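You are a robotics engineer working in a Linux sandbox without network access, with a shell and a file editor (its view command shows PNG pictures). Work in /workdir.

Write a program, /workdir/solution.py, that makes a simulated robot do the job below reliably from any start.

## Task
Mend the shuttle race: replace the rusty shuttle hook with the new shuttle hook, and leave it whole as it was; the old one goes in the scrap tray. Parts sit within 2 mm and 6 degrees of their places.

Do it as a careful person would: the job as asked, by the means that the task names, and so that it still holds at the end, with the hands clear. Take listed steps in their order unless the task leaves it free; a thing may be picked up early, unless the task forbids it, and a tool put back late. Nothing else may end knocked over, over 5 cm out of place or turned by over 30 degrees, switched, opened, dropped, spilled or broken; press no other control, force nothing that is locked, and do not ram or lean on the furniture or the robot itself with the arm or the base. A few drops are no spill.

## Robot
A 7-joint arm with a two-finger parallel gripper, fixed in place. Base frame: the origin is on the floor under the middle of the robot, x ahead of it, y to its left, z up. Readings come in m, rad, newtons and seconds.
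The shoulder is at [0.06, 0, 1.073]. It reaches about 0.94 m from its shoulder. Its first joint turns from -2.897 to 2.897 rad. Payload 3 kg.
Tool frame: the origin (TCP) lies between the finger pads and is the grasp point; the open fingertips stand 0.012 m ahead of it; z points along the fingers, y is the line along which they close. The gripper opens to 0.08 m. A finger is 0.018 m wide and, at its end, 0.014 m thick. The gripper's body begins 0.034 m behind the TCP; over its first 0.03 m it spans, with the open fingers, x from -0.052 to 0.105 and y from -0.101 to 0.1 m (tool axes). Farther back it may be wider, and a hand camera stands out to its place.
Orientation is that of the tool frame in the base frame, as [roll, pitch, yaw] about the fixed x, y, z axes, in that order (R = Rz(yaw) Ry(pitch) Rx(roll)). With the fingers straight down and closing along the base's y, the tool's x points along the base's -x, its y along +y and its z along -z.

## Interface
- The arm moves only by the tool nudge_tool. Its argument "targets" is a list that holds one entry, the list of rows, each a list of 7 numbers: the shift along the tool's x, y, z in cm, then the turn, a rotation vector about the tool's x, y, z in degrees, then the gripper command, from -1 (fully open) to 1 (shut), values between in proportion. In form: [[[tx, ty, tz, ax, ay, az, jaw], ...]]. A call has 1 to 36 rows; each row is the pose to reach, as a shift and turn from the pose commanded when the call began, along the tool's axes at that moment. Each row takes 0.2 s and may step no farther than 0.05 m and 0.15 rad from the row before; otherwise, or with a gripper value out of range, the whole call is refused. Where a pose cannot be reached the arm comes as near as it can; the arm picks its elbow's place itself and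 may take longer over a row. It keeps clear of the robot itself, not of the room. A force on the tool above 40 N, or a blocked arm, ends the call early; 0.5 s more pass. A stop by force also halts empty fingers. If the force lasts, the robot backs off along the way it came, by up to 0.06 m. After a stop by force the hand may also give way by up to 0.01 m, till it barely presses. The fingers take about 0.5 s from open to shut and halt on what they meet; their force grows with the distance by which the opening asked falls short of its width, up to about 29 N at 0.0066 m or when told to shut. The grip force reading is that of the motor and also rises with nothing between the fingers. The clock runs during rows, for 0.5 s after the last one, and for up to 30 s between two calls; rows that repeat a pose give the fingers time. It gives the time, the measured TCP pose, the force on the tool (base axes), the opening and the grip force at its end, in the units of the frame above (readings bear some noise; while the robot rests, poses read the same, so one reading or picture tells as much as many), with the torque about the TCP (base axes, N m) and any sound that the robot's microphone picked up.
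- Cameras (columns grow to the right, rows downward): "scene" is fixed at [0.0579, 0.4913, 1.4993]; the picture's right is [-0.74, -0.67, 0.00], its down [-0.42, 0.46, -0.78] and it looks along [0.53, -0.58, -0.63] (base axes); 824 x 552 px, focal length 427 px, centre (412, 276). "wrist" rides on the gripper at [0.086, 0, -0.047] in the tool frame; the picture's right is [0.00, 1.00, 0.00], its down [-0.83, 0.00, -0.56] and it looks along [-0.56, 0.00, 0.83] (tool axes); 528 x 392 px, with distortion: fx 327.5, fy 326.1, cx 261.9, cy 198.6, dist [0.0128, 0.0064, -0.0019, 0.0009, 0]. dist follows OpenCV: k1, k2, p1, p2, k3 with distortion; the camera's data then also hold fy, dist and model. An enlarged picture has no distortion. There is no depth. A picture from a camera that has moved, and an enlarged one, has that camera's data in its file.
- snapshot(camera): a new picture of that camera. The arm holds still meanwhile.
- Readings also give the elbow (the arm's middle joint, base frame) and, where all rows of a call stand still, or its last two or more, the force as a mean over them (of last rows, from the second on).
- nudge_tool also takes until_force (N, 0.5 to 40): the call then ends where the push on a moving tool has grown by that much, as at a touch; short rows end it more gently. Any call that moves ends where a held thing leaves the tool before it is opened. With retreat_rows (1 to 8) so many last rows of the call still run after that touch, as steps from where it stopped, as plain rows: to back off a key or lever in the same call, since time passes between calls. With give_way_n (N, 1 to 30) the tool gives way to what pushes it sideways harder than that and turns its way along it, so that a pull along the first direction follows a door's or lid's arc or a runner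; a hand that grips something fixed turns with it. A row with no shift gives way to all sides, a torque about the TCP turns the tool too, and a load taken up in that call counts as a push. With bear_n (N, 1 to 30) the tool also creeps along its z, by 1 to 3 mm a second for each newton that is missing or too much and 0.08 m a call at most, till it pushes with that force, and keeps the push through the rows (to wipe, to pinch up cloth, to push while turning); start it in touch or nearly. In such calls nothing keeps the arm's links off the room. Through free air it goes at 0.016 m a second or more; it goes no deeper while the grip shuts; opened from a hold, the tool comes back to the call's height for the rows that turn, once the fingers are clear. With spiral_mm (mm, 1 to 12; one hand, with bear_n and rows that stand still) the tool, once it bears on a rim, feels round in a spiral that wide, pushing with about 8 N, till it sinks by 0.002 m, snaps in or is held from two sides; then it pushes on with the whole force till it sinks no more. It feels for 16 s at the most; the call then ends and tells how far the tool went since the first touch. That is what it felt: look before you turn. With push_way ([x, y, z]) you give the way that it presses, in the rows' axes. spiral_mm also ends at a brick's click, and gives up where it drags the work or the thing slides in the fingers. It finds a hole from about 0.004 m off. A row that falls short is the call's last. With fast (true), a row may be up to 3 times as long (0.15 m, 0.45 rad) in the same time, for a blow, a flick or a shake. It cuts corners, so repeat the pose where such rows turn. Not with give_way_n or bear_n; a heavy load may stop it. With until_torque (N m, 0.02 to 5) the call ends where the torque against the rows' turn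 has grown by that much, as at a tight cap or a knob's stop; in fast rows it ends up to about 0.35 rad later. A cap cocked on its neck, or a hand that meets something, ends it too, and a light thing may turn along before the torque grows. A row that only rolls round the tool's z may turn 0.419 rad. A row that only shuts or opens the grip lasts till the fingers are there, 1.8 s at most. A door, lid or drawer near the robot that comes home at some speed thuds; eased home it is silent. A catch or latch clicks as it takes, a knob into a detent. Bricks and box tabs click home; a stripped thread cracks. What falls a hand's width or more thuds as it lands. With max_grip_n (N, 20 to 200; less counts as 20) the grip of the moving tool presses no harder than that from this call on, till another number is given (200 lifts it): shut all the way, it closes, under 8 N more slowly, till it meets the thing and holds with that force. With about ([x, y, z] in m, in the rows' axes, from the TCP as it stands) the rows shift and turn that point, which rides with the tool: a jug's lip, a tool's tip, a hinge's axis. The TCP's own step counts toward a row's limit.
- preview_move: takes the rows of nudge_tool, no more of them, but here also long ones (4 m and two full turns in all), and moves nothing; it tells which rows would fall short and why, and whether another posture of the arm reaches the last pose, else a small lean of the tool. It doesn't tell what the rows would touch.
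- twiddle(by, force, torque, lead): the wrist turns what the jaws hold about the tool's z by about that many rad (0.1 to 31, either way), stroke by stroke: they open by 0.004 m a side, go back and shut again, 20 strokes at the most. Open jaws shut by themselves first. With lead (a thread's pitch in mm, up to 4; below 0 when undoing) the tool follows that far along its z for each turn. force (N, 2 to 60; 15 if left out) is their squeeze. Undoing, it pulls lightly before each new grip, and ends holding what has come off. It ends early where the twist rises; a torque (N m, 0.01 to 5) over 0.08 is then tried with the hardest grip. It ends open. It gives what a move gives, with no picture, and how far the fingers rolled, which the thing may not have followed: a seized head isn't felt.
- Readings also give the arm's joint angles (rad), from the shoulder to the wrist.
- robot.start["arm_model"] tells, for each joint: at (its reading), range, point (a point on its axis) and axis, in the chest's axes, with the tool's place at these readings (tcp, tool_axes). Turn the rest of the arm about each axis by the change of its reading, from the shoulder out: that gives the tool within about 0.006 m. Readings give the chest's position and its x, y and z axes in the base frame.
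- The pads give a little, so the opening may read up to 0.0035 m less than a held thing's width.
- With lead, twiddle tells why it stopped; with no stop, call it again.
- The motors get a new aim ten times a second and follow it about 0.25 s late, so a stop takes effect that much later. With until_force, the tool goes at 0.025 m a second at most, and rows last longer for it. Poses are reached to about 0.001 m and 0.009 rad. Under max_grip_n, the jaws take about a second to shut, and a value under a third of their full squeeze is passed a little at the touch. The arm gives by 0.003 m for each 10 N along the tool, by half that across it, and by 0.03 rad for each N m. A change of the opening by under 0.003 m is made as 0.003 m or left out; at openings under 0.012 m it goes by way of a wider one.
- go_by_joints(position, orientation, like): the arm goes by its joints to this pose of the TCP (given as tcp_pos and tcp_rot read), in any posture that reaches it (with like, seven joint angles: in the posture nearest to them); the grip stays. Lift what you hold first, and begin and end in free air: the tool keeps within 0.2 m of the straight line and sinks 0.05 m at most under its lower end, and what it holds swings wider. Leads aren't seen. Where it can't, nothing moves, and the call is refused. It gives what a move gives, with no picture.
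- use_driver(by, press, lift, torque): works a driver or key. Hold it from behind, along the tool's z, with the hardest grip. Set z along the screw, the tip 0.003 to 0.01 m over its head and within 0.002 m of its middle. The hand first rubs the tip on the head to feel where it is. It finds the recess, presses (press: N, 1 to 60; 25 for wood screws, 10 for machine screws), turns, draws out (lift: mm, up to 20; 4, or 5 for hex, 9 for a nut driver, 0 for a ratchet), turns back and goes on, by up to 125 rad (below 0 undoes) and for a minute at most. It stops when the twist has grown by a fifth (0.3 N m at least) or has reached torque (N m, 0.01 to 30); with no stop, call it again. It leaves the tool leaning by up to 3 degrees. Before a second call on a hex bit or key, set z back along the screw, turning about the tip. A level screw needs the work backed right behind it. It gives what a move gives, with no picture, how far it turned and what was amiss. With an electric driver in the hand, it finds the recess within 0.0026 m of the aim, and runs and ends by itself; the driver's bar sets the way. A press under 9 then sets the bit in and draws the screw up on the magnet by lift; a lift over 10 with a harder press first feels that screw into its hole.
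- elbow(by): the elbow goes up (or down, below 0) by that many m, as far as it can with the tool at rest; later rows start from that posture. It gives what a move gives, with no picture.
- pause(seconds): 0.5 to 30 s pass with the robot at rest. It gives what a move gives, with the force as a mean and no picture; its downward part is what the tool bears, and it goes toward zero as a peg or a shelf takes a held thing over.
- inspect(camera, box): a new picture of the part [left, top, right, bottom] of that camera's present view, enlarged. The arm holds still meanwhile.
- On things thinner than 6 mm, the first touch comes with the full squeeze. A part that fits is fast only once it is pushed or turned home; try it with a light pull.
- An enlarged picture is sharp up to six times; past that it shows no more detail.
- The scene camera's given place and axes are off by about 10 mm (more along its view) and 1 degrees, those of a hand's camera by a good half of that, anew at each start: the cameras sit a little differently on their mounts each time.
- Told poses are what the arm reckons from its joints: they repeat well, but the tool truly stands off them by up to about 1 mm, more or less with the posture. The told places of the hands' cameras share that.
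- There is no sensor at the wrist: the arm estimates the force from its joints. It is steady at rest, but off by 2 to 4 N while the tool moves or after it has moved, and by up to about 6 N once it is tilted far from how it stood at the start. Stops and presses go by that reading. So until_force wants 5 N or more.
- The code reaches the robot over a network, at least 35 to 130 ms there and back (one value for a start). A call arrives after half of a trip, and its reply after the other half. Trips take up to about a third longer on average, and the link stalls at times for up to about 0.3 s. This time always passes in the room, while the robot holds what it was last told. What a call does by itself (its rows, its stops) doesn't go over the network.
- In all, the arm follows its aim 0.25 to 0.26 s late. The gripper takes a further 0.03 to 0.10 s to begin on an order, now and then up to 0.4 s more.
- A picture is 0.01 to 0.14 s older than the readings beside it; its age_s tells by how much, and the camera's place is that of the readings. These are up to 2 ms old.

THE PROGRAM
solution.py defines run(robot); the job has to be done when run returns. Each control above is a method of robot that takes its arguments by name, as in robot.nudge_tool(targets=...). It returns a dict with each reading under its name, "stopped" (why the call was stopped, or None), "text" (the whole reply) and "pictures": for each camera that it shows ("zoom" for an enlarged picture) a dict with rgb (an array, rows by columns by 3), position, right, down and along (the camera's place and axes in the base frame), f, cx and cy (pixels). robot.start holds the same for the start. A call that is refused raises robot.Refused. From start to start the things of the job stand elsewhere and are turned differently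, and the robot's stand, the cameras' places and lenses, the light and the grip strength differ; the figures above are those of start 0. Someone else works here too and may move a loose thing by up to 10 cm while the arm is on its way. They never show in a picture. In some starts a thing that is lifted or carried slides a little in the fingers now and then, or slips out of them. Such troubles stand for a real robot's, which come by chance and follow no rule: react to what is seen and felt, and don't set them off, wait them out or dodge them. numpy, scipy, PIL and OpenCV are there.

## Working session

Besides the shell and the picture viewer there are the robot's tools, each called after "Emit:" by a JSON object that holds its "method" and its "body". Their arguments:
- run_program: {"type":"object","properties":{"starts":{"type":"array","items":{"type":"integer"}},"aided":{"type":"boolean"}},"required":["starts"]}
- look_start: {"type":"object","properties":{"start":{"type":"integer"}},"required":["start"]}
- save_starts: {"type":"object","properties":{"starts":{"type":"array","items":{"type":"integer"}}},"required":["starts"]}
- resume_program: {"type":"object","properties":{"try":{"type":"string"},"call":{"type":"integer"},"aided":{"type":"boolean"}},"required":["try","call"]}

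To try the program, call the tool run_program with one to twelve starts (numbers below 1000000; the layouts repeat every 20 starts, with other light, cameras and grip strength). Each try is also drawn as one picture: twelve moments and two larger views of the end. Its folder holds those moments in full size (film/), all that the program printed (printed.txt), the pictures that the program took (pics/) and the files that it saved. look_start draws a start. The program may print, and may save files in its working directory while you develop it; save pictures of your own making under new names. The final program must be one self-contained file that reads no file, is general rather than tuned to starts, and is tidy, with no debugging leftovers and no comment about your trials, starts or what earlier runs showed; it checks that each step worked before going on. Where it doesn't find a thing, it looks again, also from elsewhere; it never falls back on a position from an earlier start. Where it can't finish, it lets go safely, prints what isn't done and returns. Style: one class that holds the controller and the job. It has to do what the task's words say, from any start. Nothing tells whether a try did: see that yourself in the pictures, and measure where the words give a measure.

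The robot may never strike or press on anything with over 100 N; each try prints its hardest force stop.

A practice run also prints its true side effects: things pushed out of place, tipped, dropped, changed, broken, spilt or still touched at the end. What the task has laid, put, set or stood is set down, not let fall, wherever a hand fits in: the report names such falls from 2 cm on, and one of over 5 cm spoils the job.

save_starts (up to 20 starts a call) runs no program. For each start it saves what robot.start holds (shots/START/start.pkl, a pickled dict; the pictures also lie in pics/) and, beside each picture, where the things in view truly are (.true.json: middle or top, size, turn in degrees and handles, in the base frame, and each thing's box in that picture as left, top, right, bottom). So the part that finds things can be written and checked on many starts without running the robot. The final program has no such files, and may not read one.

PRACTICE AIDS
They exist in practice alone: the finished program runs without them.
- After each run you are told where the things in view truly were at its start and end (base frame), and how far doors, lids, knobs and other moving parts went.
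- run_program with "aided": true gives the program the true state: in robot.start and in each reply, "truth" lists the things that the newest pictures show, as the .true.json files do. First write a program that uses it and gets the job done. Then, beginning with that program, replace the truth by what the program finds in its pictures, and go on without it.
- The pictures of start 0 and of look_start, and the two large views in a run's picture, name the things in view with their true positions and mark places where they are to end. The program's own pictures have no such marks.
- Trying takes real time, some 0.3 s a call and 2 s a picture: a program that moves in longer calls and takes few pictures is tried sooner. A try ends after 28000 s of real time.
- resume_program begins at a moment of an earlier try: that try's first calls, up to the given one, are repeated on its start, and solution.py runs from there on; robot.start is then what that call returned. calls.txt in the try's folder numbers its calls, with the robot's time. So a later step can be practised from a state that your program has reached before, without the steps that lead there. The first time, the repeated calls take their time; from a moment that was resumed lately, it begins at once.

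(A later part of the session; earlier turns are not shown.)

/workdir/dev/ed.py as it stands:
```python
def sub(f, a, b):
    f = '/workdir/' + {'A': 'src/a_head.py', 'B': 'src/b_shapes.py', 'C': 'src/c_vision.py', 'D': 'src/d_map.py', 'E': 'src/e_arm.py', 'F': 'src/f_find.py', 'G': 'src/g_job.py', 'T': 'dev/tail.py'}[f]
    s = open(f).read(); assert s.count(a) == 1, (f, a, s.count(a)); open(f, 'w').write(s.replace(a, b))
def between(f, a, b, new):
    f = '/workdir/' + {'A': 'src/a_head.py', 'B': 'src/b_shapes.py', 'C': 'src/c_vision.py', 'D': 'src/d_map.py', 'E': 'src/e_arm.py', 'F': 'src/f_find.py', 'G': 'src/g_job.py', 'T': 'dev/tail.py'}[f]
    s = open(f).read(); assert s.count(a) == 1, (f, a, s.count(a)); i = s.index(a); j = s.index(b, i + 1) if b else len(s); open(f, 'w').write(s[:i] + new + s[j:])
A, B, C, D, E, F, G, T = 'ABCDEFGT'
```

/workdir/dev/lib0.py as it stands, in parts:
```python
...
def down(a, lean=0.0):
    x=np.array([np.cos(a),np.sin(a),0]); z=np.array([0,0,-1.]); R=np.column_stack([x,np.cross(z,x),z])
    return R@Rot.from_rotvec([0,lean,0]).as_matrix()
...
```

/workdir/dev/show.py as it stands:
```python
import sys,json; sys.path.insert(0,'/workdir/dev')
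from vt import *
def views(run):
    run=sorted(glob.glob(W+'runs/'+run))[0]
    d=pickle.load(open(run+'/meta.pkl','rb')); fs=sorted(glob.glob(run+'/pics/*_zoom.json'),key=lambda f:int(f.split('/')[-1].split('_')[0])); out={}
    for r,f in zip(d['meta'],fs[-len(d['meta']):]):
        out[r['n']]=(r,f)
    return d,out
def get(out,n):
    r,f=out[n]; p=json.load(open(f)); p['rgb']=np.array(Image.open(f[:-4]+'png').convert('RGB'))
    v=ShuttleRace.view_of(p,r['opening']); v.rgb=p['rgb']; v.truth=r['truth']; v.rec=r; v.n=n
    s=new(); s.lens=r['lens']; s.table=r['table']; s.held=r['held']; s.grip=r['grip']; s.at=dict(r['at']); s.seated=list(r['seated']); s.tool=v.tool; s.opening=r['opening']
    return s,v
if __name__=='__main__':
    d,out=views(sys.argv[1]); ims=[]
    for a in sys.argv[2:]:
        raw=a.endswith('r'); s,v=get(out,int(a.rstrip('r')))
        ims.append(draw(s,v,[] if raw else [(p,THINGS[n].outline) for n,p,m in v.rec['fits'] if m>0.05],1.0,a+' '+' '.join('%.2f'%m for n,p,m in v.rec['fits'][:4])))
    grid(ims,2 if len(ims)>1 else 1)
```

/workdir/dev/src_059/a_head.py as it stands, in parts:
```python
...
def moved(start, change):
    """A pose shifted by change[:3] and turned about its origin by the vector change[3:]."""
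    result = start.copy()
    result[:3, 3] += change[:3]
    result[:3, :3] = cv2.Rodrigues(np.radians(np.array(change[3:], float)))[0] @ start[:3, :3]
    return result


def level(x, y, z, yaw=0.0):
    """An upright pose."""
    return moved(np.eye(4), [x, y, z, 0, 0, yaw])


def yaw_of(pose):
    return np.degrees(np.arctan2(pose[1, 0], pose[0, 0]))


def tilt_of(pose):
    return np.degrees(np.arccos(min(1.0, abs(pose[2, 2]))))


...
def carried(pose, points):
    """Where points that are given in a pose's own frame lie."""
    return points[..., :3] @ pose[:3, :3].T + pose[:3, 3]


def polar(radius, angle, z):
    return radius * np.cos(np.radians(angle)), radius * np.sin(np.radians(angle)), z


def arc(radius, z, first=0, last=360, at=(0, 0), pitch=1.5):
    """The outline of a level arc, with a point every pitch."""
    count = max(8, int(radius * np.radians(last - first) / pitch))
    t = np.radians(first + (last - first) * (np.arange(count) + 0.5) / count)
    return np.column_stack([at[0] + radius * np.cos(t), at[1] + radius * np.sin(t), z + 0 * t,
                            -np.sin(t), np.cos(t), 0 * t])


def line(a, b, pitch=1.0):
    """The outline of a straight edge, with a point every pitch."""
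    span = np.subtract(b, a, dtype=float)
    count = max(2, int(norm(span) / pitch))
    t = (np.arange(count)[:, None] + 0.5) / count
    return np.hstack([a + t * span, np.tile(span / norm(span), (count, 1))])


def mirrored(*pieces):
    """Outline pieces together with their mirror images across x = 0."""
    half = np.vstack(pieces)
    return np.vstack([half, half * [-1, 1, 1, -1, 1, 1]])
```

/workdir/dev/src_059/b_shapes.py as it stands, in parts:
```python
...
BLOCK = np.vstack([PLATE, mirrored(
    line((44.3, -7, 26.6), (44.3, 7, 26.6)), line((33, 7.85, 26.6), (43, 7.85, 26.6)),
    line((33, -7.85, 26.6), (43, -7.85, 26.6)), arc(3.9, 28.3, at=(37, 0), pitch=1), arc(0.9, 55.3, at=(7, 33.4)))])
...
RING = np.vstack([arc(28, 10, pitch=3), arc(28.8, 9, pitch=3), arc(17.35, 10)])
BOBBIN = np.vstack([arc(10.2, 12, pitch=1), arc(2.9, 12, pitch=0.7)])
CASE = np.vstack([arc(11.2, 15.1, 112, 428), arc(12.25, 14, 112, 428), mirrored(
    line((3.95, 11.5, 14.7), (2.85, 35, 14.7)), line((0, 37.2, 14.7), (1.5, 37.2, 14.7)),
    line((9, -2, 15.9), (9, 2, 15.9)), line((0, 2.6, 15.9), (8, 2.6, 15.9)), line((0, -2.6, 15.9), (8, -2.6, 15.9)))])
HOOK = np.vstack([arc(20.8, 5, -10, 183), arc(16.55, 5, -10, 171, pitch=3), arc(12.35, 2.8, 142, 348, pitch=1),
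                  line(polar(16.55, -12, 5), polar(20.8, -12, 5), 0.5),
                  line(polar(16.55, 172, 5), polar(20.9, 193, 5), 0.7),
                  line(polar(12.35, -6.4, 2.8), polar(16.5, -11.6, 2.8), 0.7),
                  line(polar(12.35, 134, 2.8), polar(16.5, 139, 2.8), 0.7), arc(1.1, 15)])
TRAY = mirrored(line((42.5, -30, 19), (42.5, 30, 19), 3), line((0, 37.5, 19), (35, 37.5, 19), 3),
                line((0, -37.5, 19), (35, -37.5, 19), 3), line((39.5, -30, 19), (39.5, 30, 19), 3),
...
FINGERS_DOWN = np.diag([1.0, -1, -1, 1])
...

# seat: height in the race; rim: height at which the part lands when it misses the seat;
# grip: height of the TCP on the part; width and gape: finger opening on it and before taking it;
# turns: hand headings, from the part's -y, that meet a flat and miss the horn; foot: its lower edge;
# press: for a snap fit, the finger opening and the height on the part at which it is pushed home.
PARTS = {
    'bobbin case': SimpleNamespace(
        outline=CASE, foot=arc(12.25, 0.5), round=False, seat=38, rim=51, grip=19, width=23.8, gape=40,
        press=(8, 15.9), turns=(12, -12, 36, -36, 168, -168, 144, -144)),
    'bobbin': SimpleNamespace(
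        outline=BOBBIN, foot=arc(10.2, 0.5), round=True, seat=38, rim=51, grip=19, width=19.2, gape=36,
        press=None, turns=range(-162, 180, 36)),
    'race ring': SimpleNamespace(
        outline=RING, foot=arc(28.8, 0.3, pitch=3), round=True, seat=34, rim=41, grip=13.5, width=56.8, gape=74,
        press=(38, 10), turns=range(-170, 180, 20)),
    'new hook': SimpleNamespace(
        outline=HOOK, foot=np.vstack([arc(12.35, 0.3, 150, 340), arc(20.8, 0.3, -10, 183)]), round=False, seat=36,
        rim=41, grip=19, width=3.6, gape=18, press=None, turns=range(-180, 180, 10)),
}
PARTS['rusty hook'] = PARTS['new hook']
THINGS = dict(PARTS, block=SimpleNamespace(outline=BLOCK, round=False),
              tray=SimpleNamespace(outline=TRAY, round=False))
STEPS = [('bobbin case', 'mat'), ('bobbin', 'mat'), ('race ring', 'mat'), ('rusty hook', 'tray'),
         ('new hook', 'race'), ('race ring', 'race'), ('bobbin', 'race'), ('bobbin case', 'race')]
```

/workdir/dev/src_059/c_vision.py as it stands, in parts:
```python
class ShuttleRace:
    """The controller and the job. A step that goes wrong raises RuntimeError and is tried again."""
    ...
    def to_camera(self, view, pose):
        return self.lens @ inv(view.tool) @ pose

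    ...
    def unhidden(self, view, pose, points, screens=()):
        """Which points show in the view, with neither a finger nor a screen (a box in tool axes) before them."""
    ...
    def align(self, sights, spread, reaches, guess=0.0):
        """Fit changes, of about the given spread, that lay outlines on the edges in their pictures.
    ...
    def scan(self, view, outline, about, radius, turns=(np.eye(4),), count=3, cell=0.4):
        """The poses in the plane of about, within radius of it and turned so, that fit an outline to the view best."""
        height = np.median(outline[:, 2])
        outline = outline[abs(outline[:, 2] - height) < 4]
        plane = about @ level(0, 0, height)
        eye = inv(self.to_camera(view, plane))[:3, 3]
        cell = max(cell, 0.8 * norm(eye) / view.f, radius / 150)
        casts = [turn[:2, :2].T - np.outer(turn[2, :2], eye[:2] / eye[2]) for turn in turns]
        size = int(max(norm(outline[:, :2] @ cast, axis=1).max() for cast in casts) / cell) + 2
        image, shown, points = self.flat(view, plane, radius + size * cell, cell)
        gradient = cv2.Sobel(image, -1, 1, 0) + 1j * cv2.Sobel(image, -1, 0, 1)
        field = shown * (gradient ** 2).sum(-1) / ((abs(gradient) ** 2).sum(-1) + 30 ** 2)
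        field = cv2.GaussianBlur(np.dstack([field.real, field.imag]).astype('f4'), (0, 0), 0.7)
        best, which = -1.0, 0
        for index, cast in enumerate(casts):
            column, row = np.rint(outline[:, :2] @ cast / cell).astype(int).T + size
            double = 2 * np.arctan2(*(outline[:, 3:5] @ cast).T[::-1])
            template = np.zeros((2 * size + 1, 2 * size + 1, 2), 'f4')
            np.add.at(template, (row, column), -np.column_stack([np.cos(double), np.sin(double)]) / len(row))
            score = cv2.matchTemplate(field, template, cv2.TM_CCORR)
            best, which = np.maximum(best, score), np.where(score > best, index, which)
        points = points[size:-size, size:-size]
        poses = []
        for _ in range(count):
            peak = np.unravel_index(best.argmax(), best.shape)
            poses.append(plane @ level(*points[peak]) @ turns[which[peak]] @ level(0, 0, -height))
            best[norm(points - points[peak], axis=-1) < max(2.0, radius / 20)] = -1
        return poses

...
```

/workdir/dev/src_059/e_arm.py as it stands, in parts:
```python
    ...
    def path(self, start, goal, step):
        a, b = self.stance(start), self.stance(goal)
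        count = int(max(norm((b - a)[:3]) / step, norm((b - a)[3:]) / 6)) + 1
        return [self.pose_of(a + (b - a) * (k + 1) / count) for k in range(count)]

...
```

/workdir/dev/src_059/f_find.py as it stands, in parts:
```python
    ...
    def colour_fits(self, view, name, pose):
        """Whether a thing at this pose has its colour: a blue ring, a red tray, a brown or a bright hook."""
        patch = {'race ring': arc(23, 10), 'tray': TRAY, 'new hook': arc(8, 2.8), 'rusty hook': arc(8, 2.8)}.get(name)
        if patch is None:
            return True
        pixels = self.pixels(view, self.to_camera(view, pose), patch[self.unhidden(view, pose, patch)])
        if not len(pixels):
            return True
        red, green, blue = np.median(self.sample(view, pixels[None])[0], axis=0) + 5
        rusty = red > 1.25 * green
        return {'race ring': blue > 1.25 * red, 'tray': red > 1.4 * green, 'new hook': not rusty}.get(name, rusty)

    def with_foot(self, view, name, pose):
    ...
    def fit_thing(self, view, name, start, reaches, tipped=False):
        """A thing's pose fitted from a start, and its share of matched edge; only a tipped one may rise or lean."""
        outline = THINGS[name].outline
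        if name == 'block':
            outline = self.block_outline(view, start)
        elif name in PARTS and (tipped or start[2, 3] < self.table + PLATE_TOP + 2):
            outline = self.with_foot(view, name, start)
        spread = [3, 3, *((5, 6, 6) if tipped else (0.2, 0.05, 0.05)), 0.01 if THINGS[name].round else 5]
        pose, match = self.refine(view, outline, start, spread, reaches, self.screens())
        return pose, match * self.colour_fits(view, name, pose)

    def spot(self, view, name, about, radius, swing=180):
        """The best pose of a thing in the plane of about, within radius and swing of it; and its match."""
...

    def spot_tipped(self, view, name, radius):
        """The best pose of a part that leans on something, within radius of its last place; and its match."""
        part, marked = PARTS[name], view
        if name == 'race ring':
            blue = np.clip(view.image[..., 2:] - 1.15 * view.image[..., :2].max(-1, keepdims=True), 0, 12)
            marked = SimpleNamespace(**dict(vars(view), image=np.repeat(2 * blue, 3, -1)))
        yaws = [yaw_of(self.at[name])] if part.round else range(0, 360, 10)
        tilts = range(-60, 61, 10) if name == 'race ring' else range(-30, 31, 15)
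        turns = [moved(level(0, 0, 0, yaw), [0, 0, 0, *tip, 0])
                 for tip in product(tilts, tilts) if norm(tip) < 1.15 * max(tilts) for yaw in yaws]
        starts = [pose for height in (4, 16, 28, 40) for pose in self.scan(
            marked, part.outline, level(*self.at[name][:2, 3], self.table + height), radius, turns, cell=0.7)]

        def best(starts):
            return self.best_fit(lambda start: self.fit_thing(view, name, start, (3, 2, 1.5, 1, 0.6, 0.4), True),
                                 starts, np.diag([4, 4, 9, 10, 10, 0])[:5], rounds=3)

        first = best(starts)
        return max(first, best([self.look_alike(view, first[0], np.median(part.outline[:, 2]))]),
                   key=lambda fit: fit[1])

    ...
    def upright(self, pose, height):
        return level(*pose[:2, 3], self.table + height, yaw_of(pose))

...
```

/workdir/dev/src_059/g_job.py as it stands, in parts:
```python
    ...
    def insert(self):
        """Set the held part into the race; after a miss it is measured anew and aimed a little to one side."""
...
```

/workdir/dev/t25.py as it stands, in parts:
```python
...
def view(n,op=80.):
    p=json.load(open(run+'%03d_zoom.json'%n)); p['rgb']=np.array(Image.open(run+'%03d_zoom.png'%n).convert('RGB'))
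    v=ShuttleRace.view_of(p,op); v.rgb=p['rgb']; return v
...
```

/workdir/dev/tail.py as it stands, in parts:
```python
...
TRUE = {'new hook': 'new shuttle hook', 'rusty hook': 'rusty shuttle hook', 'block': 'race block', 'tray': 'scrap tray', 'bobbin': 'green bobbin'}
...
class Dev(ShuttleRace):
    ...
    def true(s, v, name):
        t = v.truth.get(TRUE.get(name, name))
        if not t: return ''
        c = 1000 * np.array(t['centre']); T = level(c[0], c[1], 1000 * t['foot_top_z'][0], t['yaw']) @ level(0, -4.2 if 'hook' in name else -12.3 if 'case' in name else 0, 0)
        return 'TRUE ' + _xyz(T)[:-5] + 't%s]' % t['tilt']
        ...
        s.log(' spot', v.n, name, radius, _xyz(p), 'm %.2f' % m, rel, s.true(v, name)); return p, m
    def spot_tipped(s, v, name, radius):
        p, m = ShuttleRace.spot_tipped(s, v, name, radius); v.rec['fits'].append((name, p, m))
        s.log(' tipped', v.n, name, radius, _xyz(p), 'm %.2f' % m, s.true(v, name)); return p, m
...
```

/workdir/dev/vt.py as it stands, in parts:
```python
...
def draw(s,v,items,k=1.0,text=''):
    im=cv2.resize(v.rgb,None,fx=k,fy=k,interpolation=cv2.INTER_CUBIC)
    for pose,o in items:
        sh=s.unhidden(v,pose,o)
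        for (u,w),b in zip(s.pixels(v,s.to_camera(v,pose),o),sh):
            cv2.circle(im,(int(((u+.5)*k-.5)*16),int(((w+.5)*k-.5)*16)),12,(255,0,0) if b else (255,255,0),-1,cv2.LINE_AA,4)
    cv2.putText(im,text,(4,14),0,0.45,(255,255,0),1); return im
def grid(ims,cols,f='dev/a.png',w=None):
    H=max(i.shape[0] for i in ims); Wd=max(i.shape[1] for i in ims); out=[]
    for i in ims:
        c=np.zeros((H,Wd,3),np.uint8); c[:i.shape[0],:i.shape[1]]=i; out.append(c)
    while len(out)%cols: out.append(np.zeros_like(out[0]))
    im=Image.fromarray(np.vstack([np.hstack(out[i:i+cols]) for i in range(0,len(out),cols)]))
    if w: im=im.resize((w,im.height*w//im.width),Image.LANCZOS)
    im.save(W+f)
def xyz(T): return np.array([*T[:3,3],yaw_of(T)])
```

View /workdir/dev/m.png

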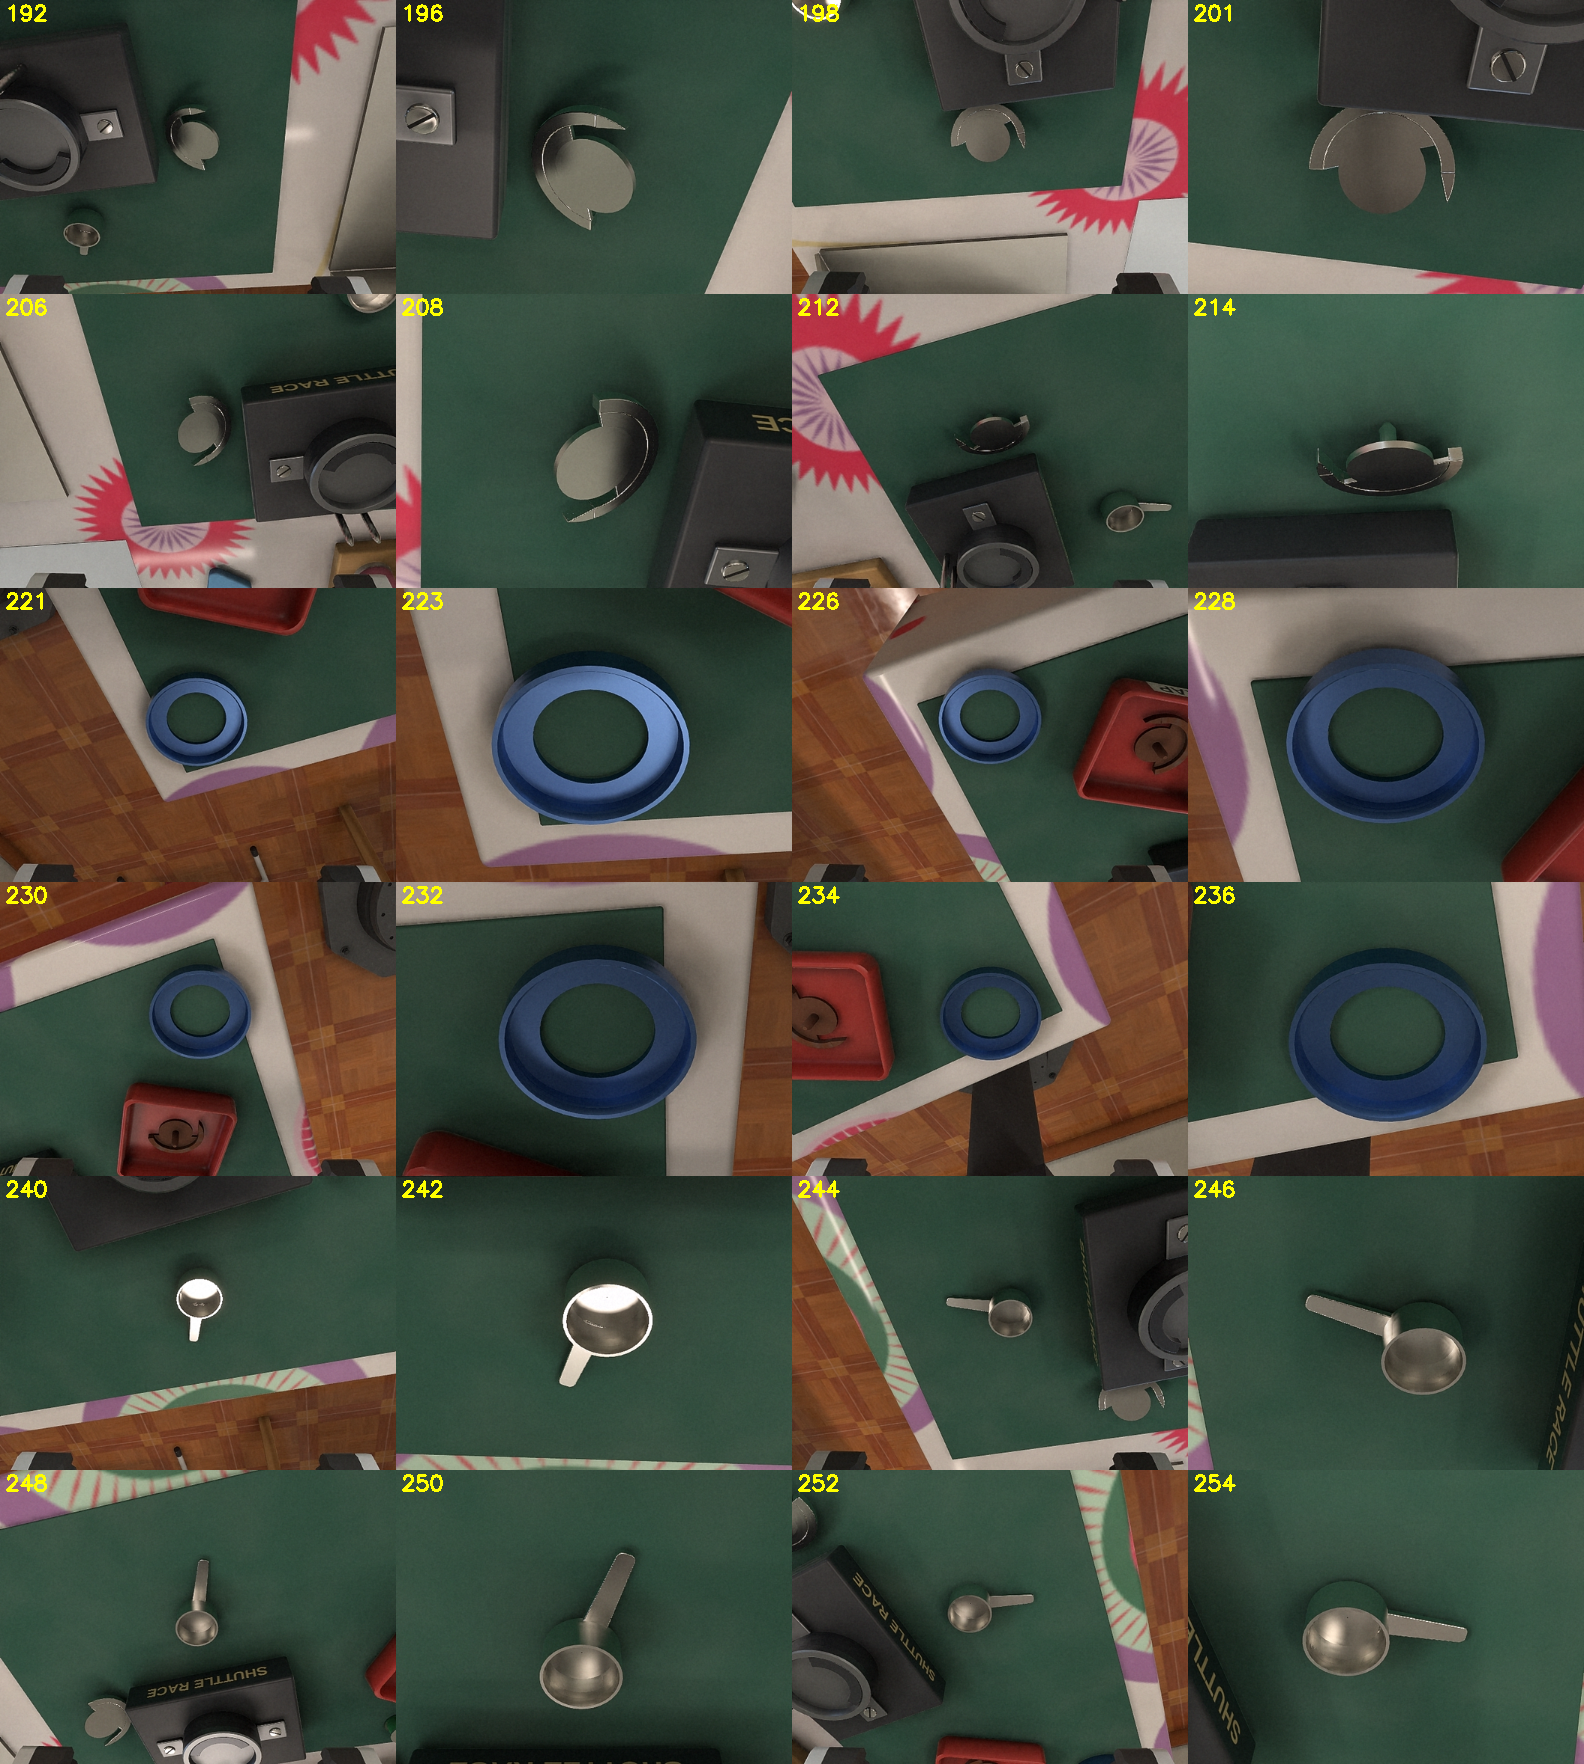

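```bash
cd /workdir && cp -r src dev/src_060 && python3 - <<'E'
import sys; sys.path.insert(0,'dev')
from ed import *
import glob
for f in sorted(glob.glob('src/*.py')): print(f, sum(1 for _ in open(f)), open(f).readline()[:60].rstrip())
E
grep -n "PARTS\b" src/*.py | grep -v 'PARTS\[name\]\|PARTS\[self.held\]' | cut -c1-170
```

```text
src/a_head.py 71 """Mend the shuttle race: strip it, scrap the rusty hook, fi
src/b_shapes.py 75 # The shapes of the things. The block is a plate with two lu
src/c_vision.py 171 class ShuttleRace:
src/d_map.py 33 
src/e_arm.py 291 
src/f_find.py 348 
src/g_job.py 280 
src/b_shapes.py:55:PARTS = {
src/b_shapes.py:69:PARTS['rusty hook'] = PARTS['new hook']
src/b_shapes.py:70:THINGS = dict(PARTS, block=SimpleNamespace(outline=BLOCK, round=False),
src/e_arm.py:239:        tool = level(*pose[:2, 3], self.table + PARTS['race ring'].rim, self.bearing(pose) + 180) @ FINGERS_DOWN
src/f_find.py:31:            pieces.append(RING + [0, 0, PARTS['race ring'].seat, 0, 0, 0])
src/f_find.py:39:        elif name in PARTS and (tipped or start[2, 3] < self.table + PLATE_TOP + 2):
src/f_find.py:113:        edges = {other: carried(self.at[other], PARTS[other].outline)[:, :2] for other in PARTS}
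src/f_find.py:115:                   for other in PARTS if other not in (name, *self.seated))
src/f_find.py:305:        if name in PARTS:
src/f_find.py:319:            if index > 1 and name in PARTS and name in self.at:
src/g_job.py:26:        name, ring = 'race ring', PARTS['race ring']
```

```bash
cd /workdir && python3 - <<'E'
import sys; sys.path.insert(0,'dev')
from ed import *
sub(A, '''def mirrored(*pieces):''', '''def placed(pose, outline):
    """An outline that is given in a pose's own frame, as it lies."""
    return np.hstack([carried(pose, outline), outline[:, 3:] @ pose[:3, :3].T])


def mirrored(*pieces):''')
sub(B, '''TRAY = mirrored(''', '''# Upside down, the hook rests on its pin and its rim. The side by which each part is righted lies toward -y.
ON_PIN = moved(np.diag([-1.0, 1, -1, 1]), [0, 0, 13.9, -27, 0, 0])
HOOK_BELOW = placed(ON_PIN, HOOK[HOOK[:, 2] < 6] * [1, 1, 0, 1, 1, 1])
RING_BELOW = np.vstack([arc(28.8, 10, pitch=3), arc(26.7, 10, pitch=3), arc(17.35, 3)])
CASE_BELOW = np.vstack([arc(12.25, 15.9), arc(11, 15.9), mirrored(
    line((3.5, -21, 2.6), (2.85, -35, 2.6)), line((0, -37.2, 2.6), (1.5, -37.2, 2.6)))])
TRAY = mirrored(''')
between(B, "# seat: height in the race;", "THINGS = dict(", '''# seat: height in the race; rim: height at which the part lands when it misses the seat;
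# grip: height of the TCP on the part; width and gape: finger opening on it and before taking it;
# turns: hand headings, from the part's -y, that meet a flat and miss the horn; foot: its lower edge;
# press: for a snap fit, the finger opening and the height on the part at which it is pushed home;
# patch: where its colour shows; rolls: for a part that lies upside down, the hand's poses to right it.
PARTS = {
    'bobbin case': SimpleNamespace(
        outline=CASE, foot=arc(12.25, 0.5), patch=None, round=False, seat=38, rim=51, grip=19, width=23.8, gape=40,
        press=(8, 15.9), turns=(12, -12, 36, -36, 168, -168, 144, -144), rolls=[]),
    'bobbin': SimpleNamespace(
        outline=BOBBIN, foot=arc(10.2, 0.5), patch=None, round=True, seat=38, rim=51, grip=19, width=19.2, gape=36,
        press=None, turns=range(-162, 180, 36), rolls=[]),
    'race ring': SimpleNamespace(
        outline=RING, foot=arc(28.8, 0.3, pitch=3), patch=arc(23, 10), round=True, seat=34, rim=41, grip=13.5,
        width=56.8, gape=74, press=(38, 10), turns=range(-170, 180, 20), rolls=[]),
    'new hook': SimpleNamespace(
        outline=HOOK, foot=np.vstack([arc(12.35, 0.3, 150, 340), arc(20.8, 0.3, -10, 183)]), patch=arc(8, 2.8),
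        round=False, seat=36, rim=41, grip=19, width=3.6, gape=18, press=None, turns=range(-180, 180, 10), rolls=[]),
}


def add_upturned(name, rolls, **changes):
    """Enter the shape that a part has upside down. Each roll is a shift toward -y, a height and a lean."""
    poses = [level(0, -shift, height, -90) @ moved(FINGERS_DOWN, [0, 0, 0, 0, -lean, 0])
             for shift, height, lean in rolls]
    PARTS['upturned ' + name] = SimpleNamespace(**dict(vars(PARTS[name]), rolls=poses, **changes))


def faces(name):
    """The names of a part's shapes, whichever way up it lies."""
    return [other for other in PARTS if other.removeprefix('upturned ') == name.removeprefix('upturned ')]


add_upturned('bobbin case', [(4, 20, -26), (-10, 21, 52), (0, 19, -26), (-7, 14, 44)],
             outline=CASE_BELOW, turns=range(-180, 180, 12))
add_upturned('race ring', [(5, 15.2, -24), (-10, 34, 64), (0, 35, -34), (-6, 14, 44)],
             outline=RING_BELOW, patch=arc(22, 3))
add_upturned('new hook', [(3, 20, -26), (-9, 25, 56), (0, 26, -29), (-5, 14, 44)],
             outline=HOOK_BELOW, foot=placed(ON_PIN, arc(20.8, 5, -10, 183)), patch=placed(ON_PIN, arc(8, 0)),
             width=41, gape=56, turns=(0, 12, -12, 180, 168, -168))
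PARTS['rusty hook'], PARTS['upturned rusty hook'] = PARTS['new hook'], PARTS['upturned new hook']
''')
sub(B, '''THINGS = dict(PARTS, block=SimpleNamespace(outline=BLOCK, round=False),
              tray=SimpleNamespace(outline=TRAY, round=False))''', '''THINGS = dict(PARTS, block=SimpleNamespace(outline=BLOCK, patch=None, round=False),
              tray=SimpleNamespace(outline=TRAY, patch=TRAY, round=False))''')
sub(C, '''        outline = outline[abs(outline[:, 2] - height) < 4]
''', '''        outline = outline - [0, 0, height, 0, 0, 0]
''')
sub(C, '''casts = [turn[:2, :2].T - np.outer(turn[2, :2], eye[:2] / eye[2]) for turn in turns]''', '''casts = [turn[:2, :3].T - np.outer(turn[2, :3], eye[:2] / eye[2]) for turn in turns]''')
sub(C, "max(norm(outline[:, :2] @ cast, axis=1)", "max(norm(outline[:, :3] @ cast, axis=1)")
sub(C, "np.rint(outline[:, :2] @ cast / cell)", "np.rint(outline[:, :3] @ cast / cell)")
sub(C, "(outline[:, 3:5] @ cast)", "(outline[:, 3:] @ cast)")
sub(F, '''        patch = {'race ring': arc(23, 10), 'tray': TRAY, 'new hook': arc(8, 2.8), 'rusty hook': arc(8, 2.8)}.get(name)
''', '''        patch = THINGS[name].patch
''')
sub(F, '''        rusty = red > 1.25 * green
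        return {'race ring': blue > 1.25 * red, 'tray': red > 1.4 * green, 'new hook': not rusty}.get(name, rusty)
''', '''        if 'hook' in name:
            return (red > 1.25 * green) == ('rusty' in name)
        return red > 1.4 * green if name == 'tray' else blue > 1.25 * red
''')
sub(F, '''        return pose, match * self.colour_fits(view, name, pose)
''', '''        if tipped:
            match *= min(1.0, self.unhidden(view, pose, outline).mean() / 0.8)
        return pose, match * self.colour_fits(view, name, pose)
''')
between(F, "    def spot_tipped(self, view, name, radius):", "        def best(starts):", '''    def spot_tipped(self, view, name, about, radius):
        """The best pose of a part that may lean on something, within radius of about; and its match."""
        part, marked = PARTS[name], view
        if 'ring' in name:
            blue = np.clip(view.image[..., 2:] - 1.15 * view.image[..., :2].max(-1, keepdims=True), 0, 12)
            marked = SimpleNamespace(**dict(vars(view), image=np.repeat(2 * blue, 3, -1)))
        yaws = [yaw_of(about)] if part.round else range(0, 360, 10)
        tilts = range(-60, 61, 10) if 'ring' in name else range(-30, 31, 15)
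        turns = [moved(level(0, 0, 0, yaw), [0, 0, 0, *tip, 0])
                 for tip in product(tilts, tilts) if norm(tip) < 1.15 * max(tilts) for yaw in yaws]
        starts = [pose for height in (4, 16, 28, 40) for pose in self.scan(
            marked, part.outline, self.upright(about, height), radius, turns, cell=0.7)]

''')
sub(T, '''    def spot_tipped(s, v, name, radius):
        p, m = ShuttleRace.spot_tipped(s, v, name, radius)''', '''    def spot_tipped(s, v, name, about, radius):
        p, m = ShuttleRace.spot_tipped(s, v, name, about, radius)''')
sub(T, "        t = v.truth.get(TRUE.get(name, name))\n", "        name = name.removeprefix('upturned '); t = v.truth.get(TRUE.get(name, name))\n")
E
cat > dev/u1.py <<'E'
import sys; sys.path.insert(0,'/workdir/dev')
from show import *
from multiprocessing import Pool
cv2.setNumThreads(1)
d,out=views('063_start231')
P={'new hook':(136,782,[30,34,36,38,42,44,48,50]),'race ring':(240,496,[56,58,60,62,64,66,68,70]),'bobbin case':(216,695,[73,75,77,79,81,83,85,87])}
def job(a):
    name,n,k=a; s,v=get(out,n); x,y,_=P[name]; r=70 if k%2==0 else 20; about=level(x,y,s.table)
    t=time.time(); res=[s.spot(v,name,about,20)]+[s.spot_tipped(v,f,about,r) for f in faces(name)]
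    up=s.spot(v,'upturned '+name,about,20)
    im=draw(s,v,[(res[2][0],PARTS['upturned '+name].outline)],0.75,'%d %.2f'%(n,res[2][1]))
    p=res[2][0]
    return '%s %d r%d flat %.2f tipped %.2f UP %.2f %s t%.0f | upflat %.2f %s %.0fs'%(name,n,r,res[0][1],res[1][1],res[2][1],xyz(p),tilt_of(p),up[1],xyz(up[0]),time.time()-t),im
with Pool(8) as p: R=p.map(job,[(name,n,k) for name in P for k,n in enumerate(P[name][2])])
for r in R: print(r[0])
grid([r[1] for r in R[1::2]],4)
E
nproc; OMP_NUM_THREADS=1 python3 dev/u1.py
```

```text
2
new hook 30 r70 flat 0.37 tipped 0.57 UP 0.96 [197.59 796.81 819.98 -58.84] t21 | upflat 0.62 [137.42 782.09 776.77 179.48] 96s
new hook 34 r20 flat 0.26 tipped 0.49 UP 0.74 [134.94 781.72 778.06 178.08] t5 | upflat 0.61 [ 136.96  781.86  777.01 -172.15] 41s
new hook 36 r70 flat 0.38 tipped 0.63 UP 0.99 [174.35 810.67 783.24  -1.84] t22 | upflat 0.80 [137.04 780.5  776.85 173.5 ] 96s
new hook 38 r20 flat 0.30 tipped 0.54 UP 1.00 [150.3  773.89 817.    -2.07] t17 | upflat 0.50 [136.95 781.12 777.18 173.29] 42s
new hook 42 r70 flat 0.32 tipped 0.54 UP 0.98 [ 91.04 786.23 795.82  90.1 ] t18 | upflat 0.63 [ 138.21  781.37  776.88 -171.14] 96s
new hook 44 r20 flat 0.22 tipped 0.51 UP 0.80 [137.43 781.8  777.94 177.67] t5 | upflat 0.63 [ 137.84  781.62  776.97 -172.91] 41s
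new hook 48 r70 flat 0.33 tipped 0.58 UP 1.00 [ 151.39  850.87  793.5  -179.05] t52 | upflat 0.66 [ 137.67  782.13  776.89 -175.53] 95s
new hook 50 r20 flat 0.25 tipped 0.61 UP 0.83 [ 121.74  777.69  804.31 -140.5 ] t30 | upflat 0.74 [ 137.78  781.91  776.85 -172.04] 41s
race ring 56 r70 flat 0.54 tipped 0.70 UP 0.88 [239.63 495.26 777.39   0.01] t0 | upflat 0.88 [239.9  495.18 776.95  -0.  ] 25s
race ring 58 r20 flat 0.48 tipped 0.59 UP 0.76 [239.56 494.94 777.29   0.02] t0 | upflat 0.75 [239.58 494.94 777.25   0.  ] 15s
race ring 60 r70 flat 0.52 tipped 0.68 UP 0.87 [239.64 494.26 777.62   0.09] t0 | upflat 0.85 [239.78 494.62 777.    -0.  ] 26s
race ring 62 r20 flat 0.43 tipped 0.49 UP 0.70 [239.74 494.51 777.47   0.02] t0 | upflat 0.69 [239.74 494.71 777.21  -0.  ] 15s
race ring 64 r70 flat 0.54 tipped 0.67 UP 0.83 [240.75 494.54 777.34   0.  ] t0 | upflat 0.83 [240.51 494.62 776.93  -0.  ] 25s
race ring 66 r20 flat 0.47 tipped 0.54 UP 0.72 [240.53 494.67 777.18  -0.  ] t0 | upflat 0.71 [240.38 494.69 776.99  -0.  ] 15s
race ring 68 r70 flat 0.54 tipped 0.64 UP 0.76 [240.73 495.2  777.47   0.05] t0 | upflat 0.75 [240.6  494.97 777.03  -0.  ] 25s
race ring 70 r20 flat 0.47 tipped 0.53 UP 0.69 [240.23 495.15 777.08  -0.01] t0 | upflat 0.68 [240.2  495.05 776.96  -0.  ] 15s
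bobbin case 73 r70 flat 0.52 tipped 0.54 UP 0.76 [204.75 698.38 776.82  72.07] t1 | upflat 0.74 [204.88 698.31 776.86  72.07] 117s
bobbin case 75 r20 flat 0.39 tipped 0.46 UP 0.70 [207.02 697.94 773.5   72.08] t3 | upflat 0.65 [204.6  697.97 776.78  72.18] 75s
bobbin case 77 r70 flat 0.46 tipped 0.44 UP 0.82 [204.64 699.1  775.57  72.12] t2 | upflat 0.77 [204.72 697.78 776.87  72.38] 111s
bobbin case 79 r20 flat 0.45 tipped 0.53 UP 0.71 [204.59 698.82 776.25  72.81] t2 | upflat 0.67 [205.01 697.91 776.98  72.31] 74s
bobbin case 81 r70 flat 0.63 tipped 0.65 UP 0.82 [204.19 698.43 775.84  71.54] t3 | upflat 0.79 [205.65 697.97 776.97  71.83] 101s
bobbin case 83 r20 flat 0.44 tipped 0.54 UP 0.73 [205.35 697.89 777.02  71.51] t1 | upflat 0.66 [205.76 697.87 777.09  71.64] 73s
bobbin case 85 r70 flat 0.47 tipped 0.53 UP 0.79 [204.82 697.83 775.86  71.32] t1 | upflat 0.76 [205.46 698.47 776.83  71.48] 100s
bobbin case 87 r20 flat 0.45 tipped 0.51 UP 0.73 [204.74 698.26 776.78  71.08] t1 | upflat 0.66 [205.08 698.37 776.87  71.61] 73s
```

View /workdir/dev/a.png

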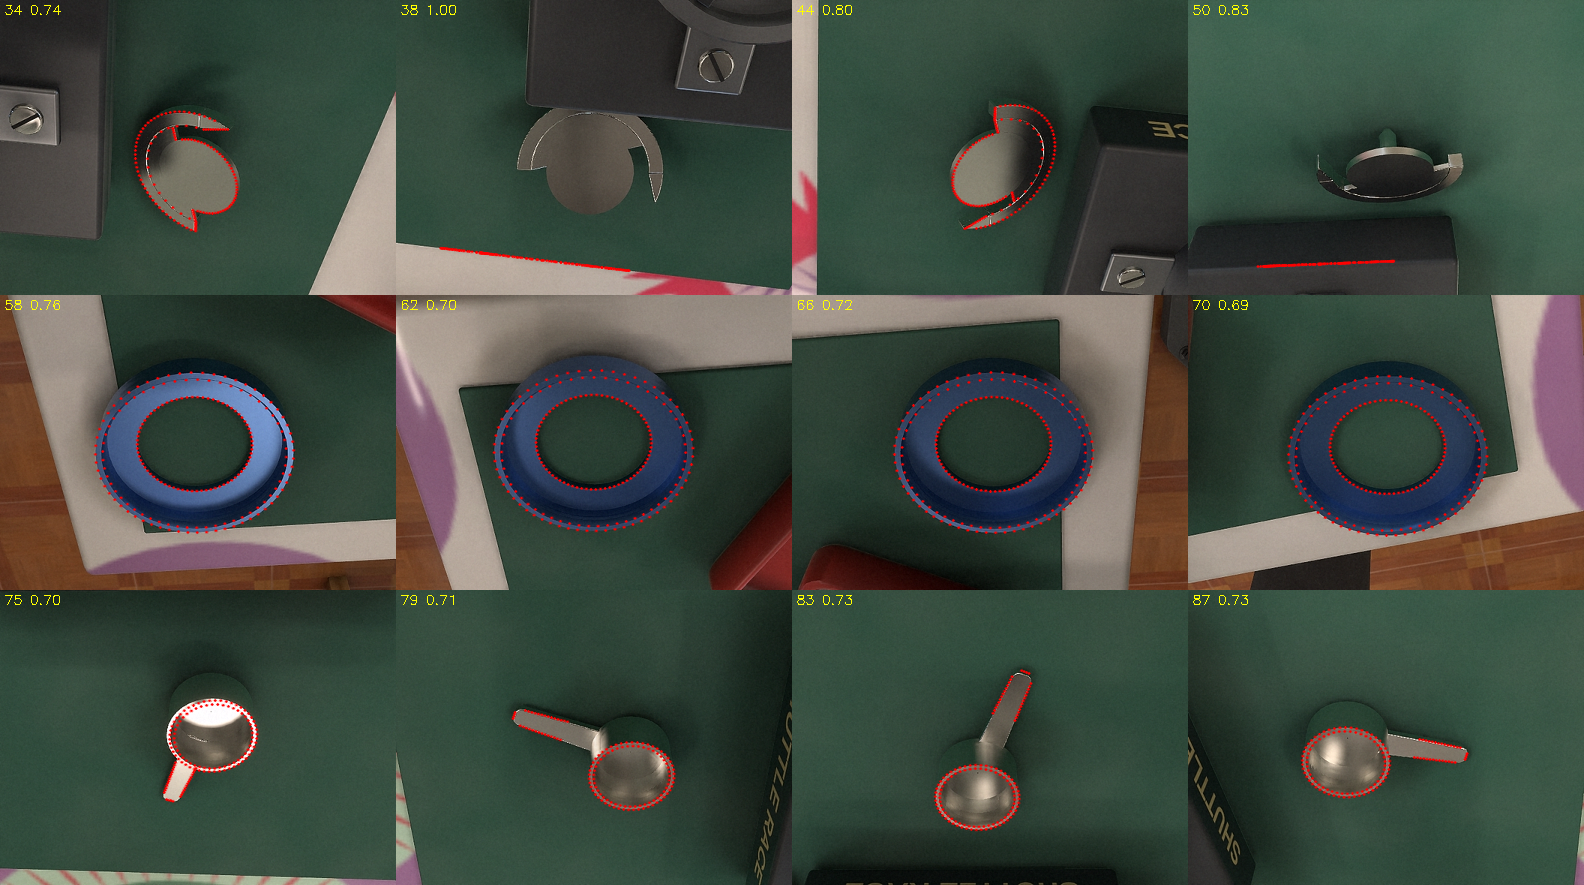

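```bash
cd /workdir && cat > dev/u2.py <<'E'
import sys; sys.path.insert(0,'/workdir/dev')
from show import *
d,out=views('063_start231')
V=[get(out,n) for n in (30,34,42,44,36,38,50)]; s=V[0][0]
rim=np.vstack([arc(20.8, 0, -10, 183), line(polar(16.55, -12, 0), polar(20.8, -12, 0), 0.5), line(polar(16.55, 172, 0), polar(20.9, 193, 0), 0.7), arc(16.55,0,139,171)])
inner=arc(16.55,0,-10,139,pitch=2)
disk=np.vstack([arc(12.35, 0, 142, 348, pitch=1),line(polar(12.35, -6.4, 0), polar(16.5, -11.6, 0), 0.7), line(polar(12.35, 134, 0), polar(16.5, 139, 0), 0.7)])
def model(d):
    o=np.vstack([rim+[0,0,d[6],0,0,0],inner+[0,0,d[7],0,0,0],disk])
    return level(137.4+d[0],782+d[1],s.table,177+d[3])@moved(np.diag([-1.0,1,-1,1]),[0,0,13.9+d[2],-27+d[4],d[5],0]),o
def sights(d):
    p,o=model(d); return [(v,s.to_camera(v,level(*d[8+2*k:10+2*k],0)@p),o) for k,(_,v) in enumerate(V)]
ch,m=s.align(sights,[2,2,2,4,4,2,2,2]+[0.5]*(2*len(V)),(1.5,1,0.8,0.5,0.4,0.3,0.3))
print(ch,np.array(m))
p,o=model(ch)
grid([draw(s,v,[(level(*ch[8+2*k:10+2*k],0)@p,o)],1.5) for k,(_,v) in enumerate(V) if k in(1,3,5,6)],2)
E
python3 dev/u2.py
```

```text
[ 0.08 -0.54  0.63 -0.88  0.62 -5.49  0.18  0.24 -0.75  0.67 -0.87  0.25  1.01 -0.17  0.84  0.19 -0.32 -1.32 -0.14 -0.51  0.24  0.85] [0.81 0.76 0.83 0.85 0.83 0.7  0.82]
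```

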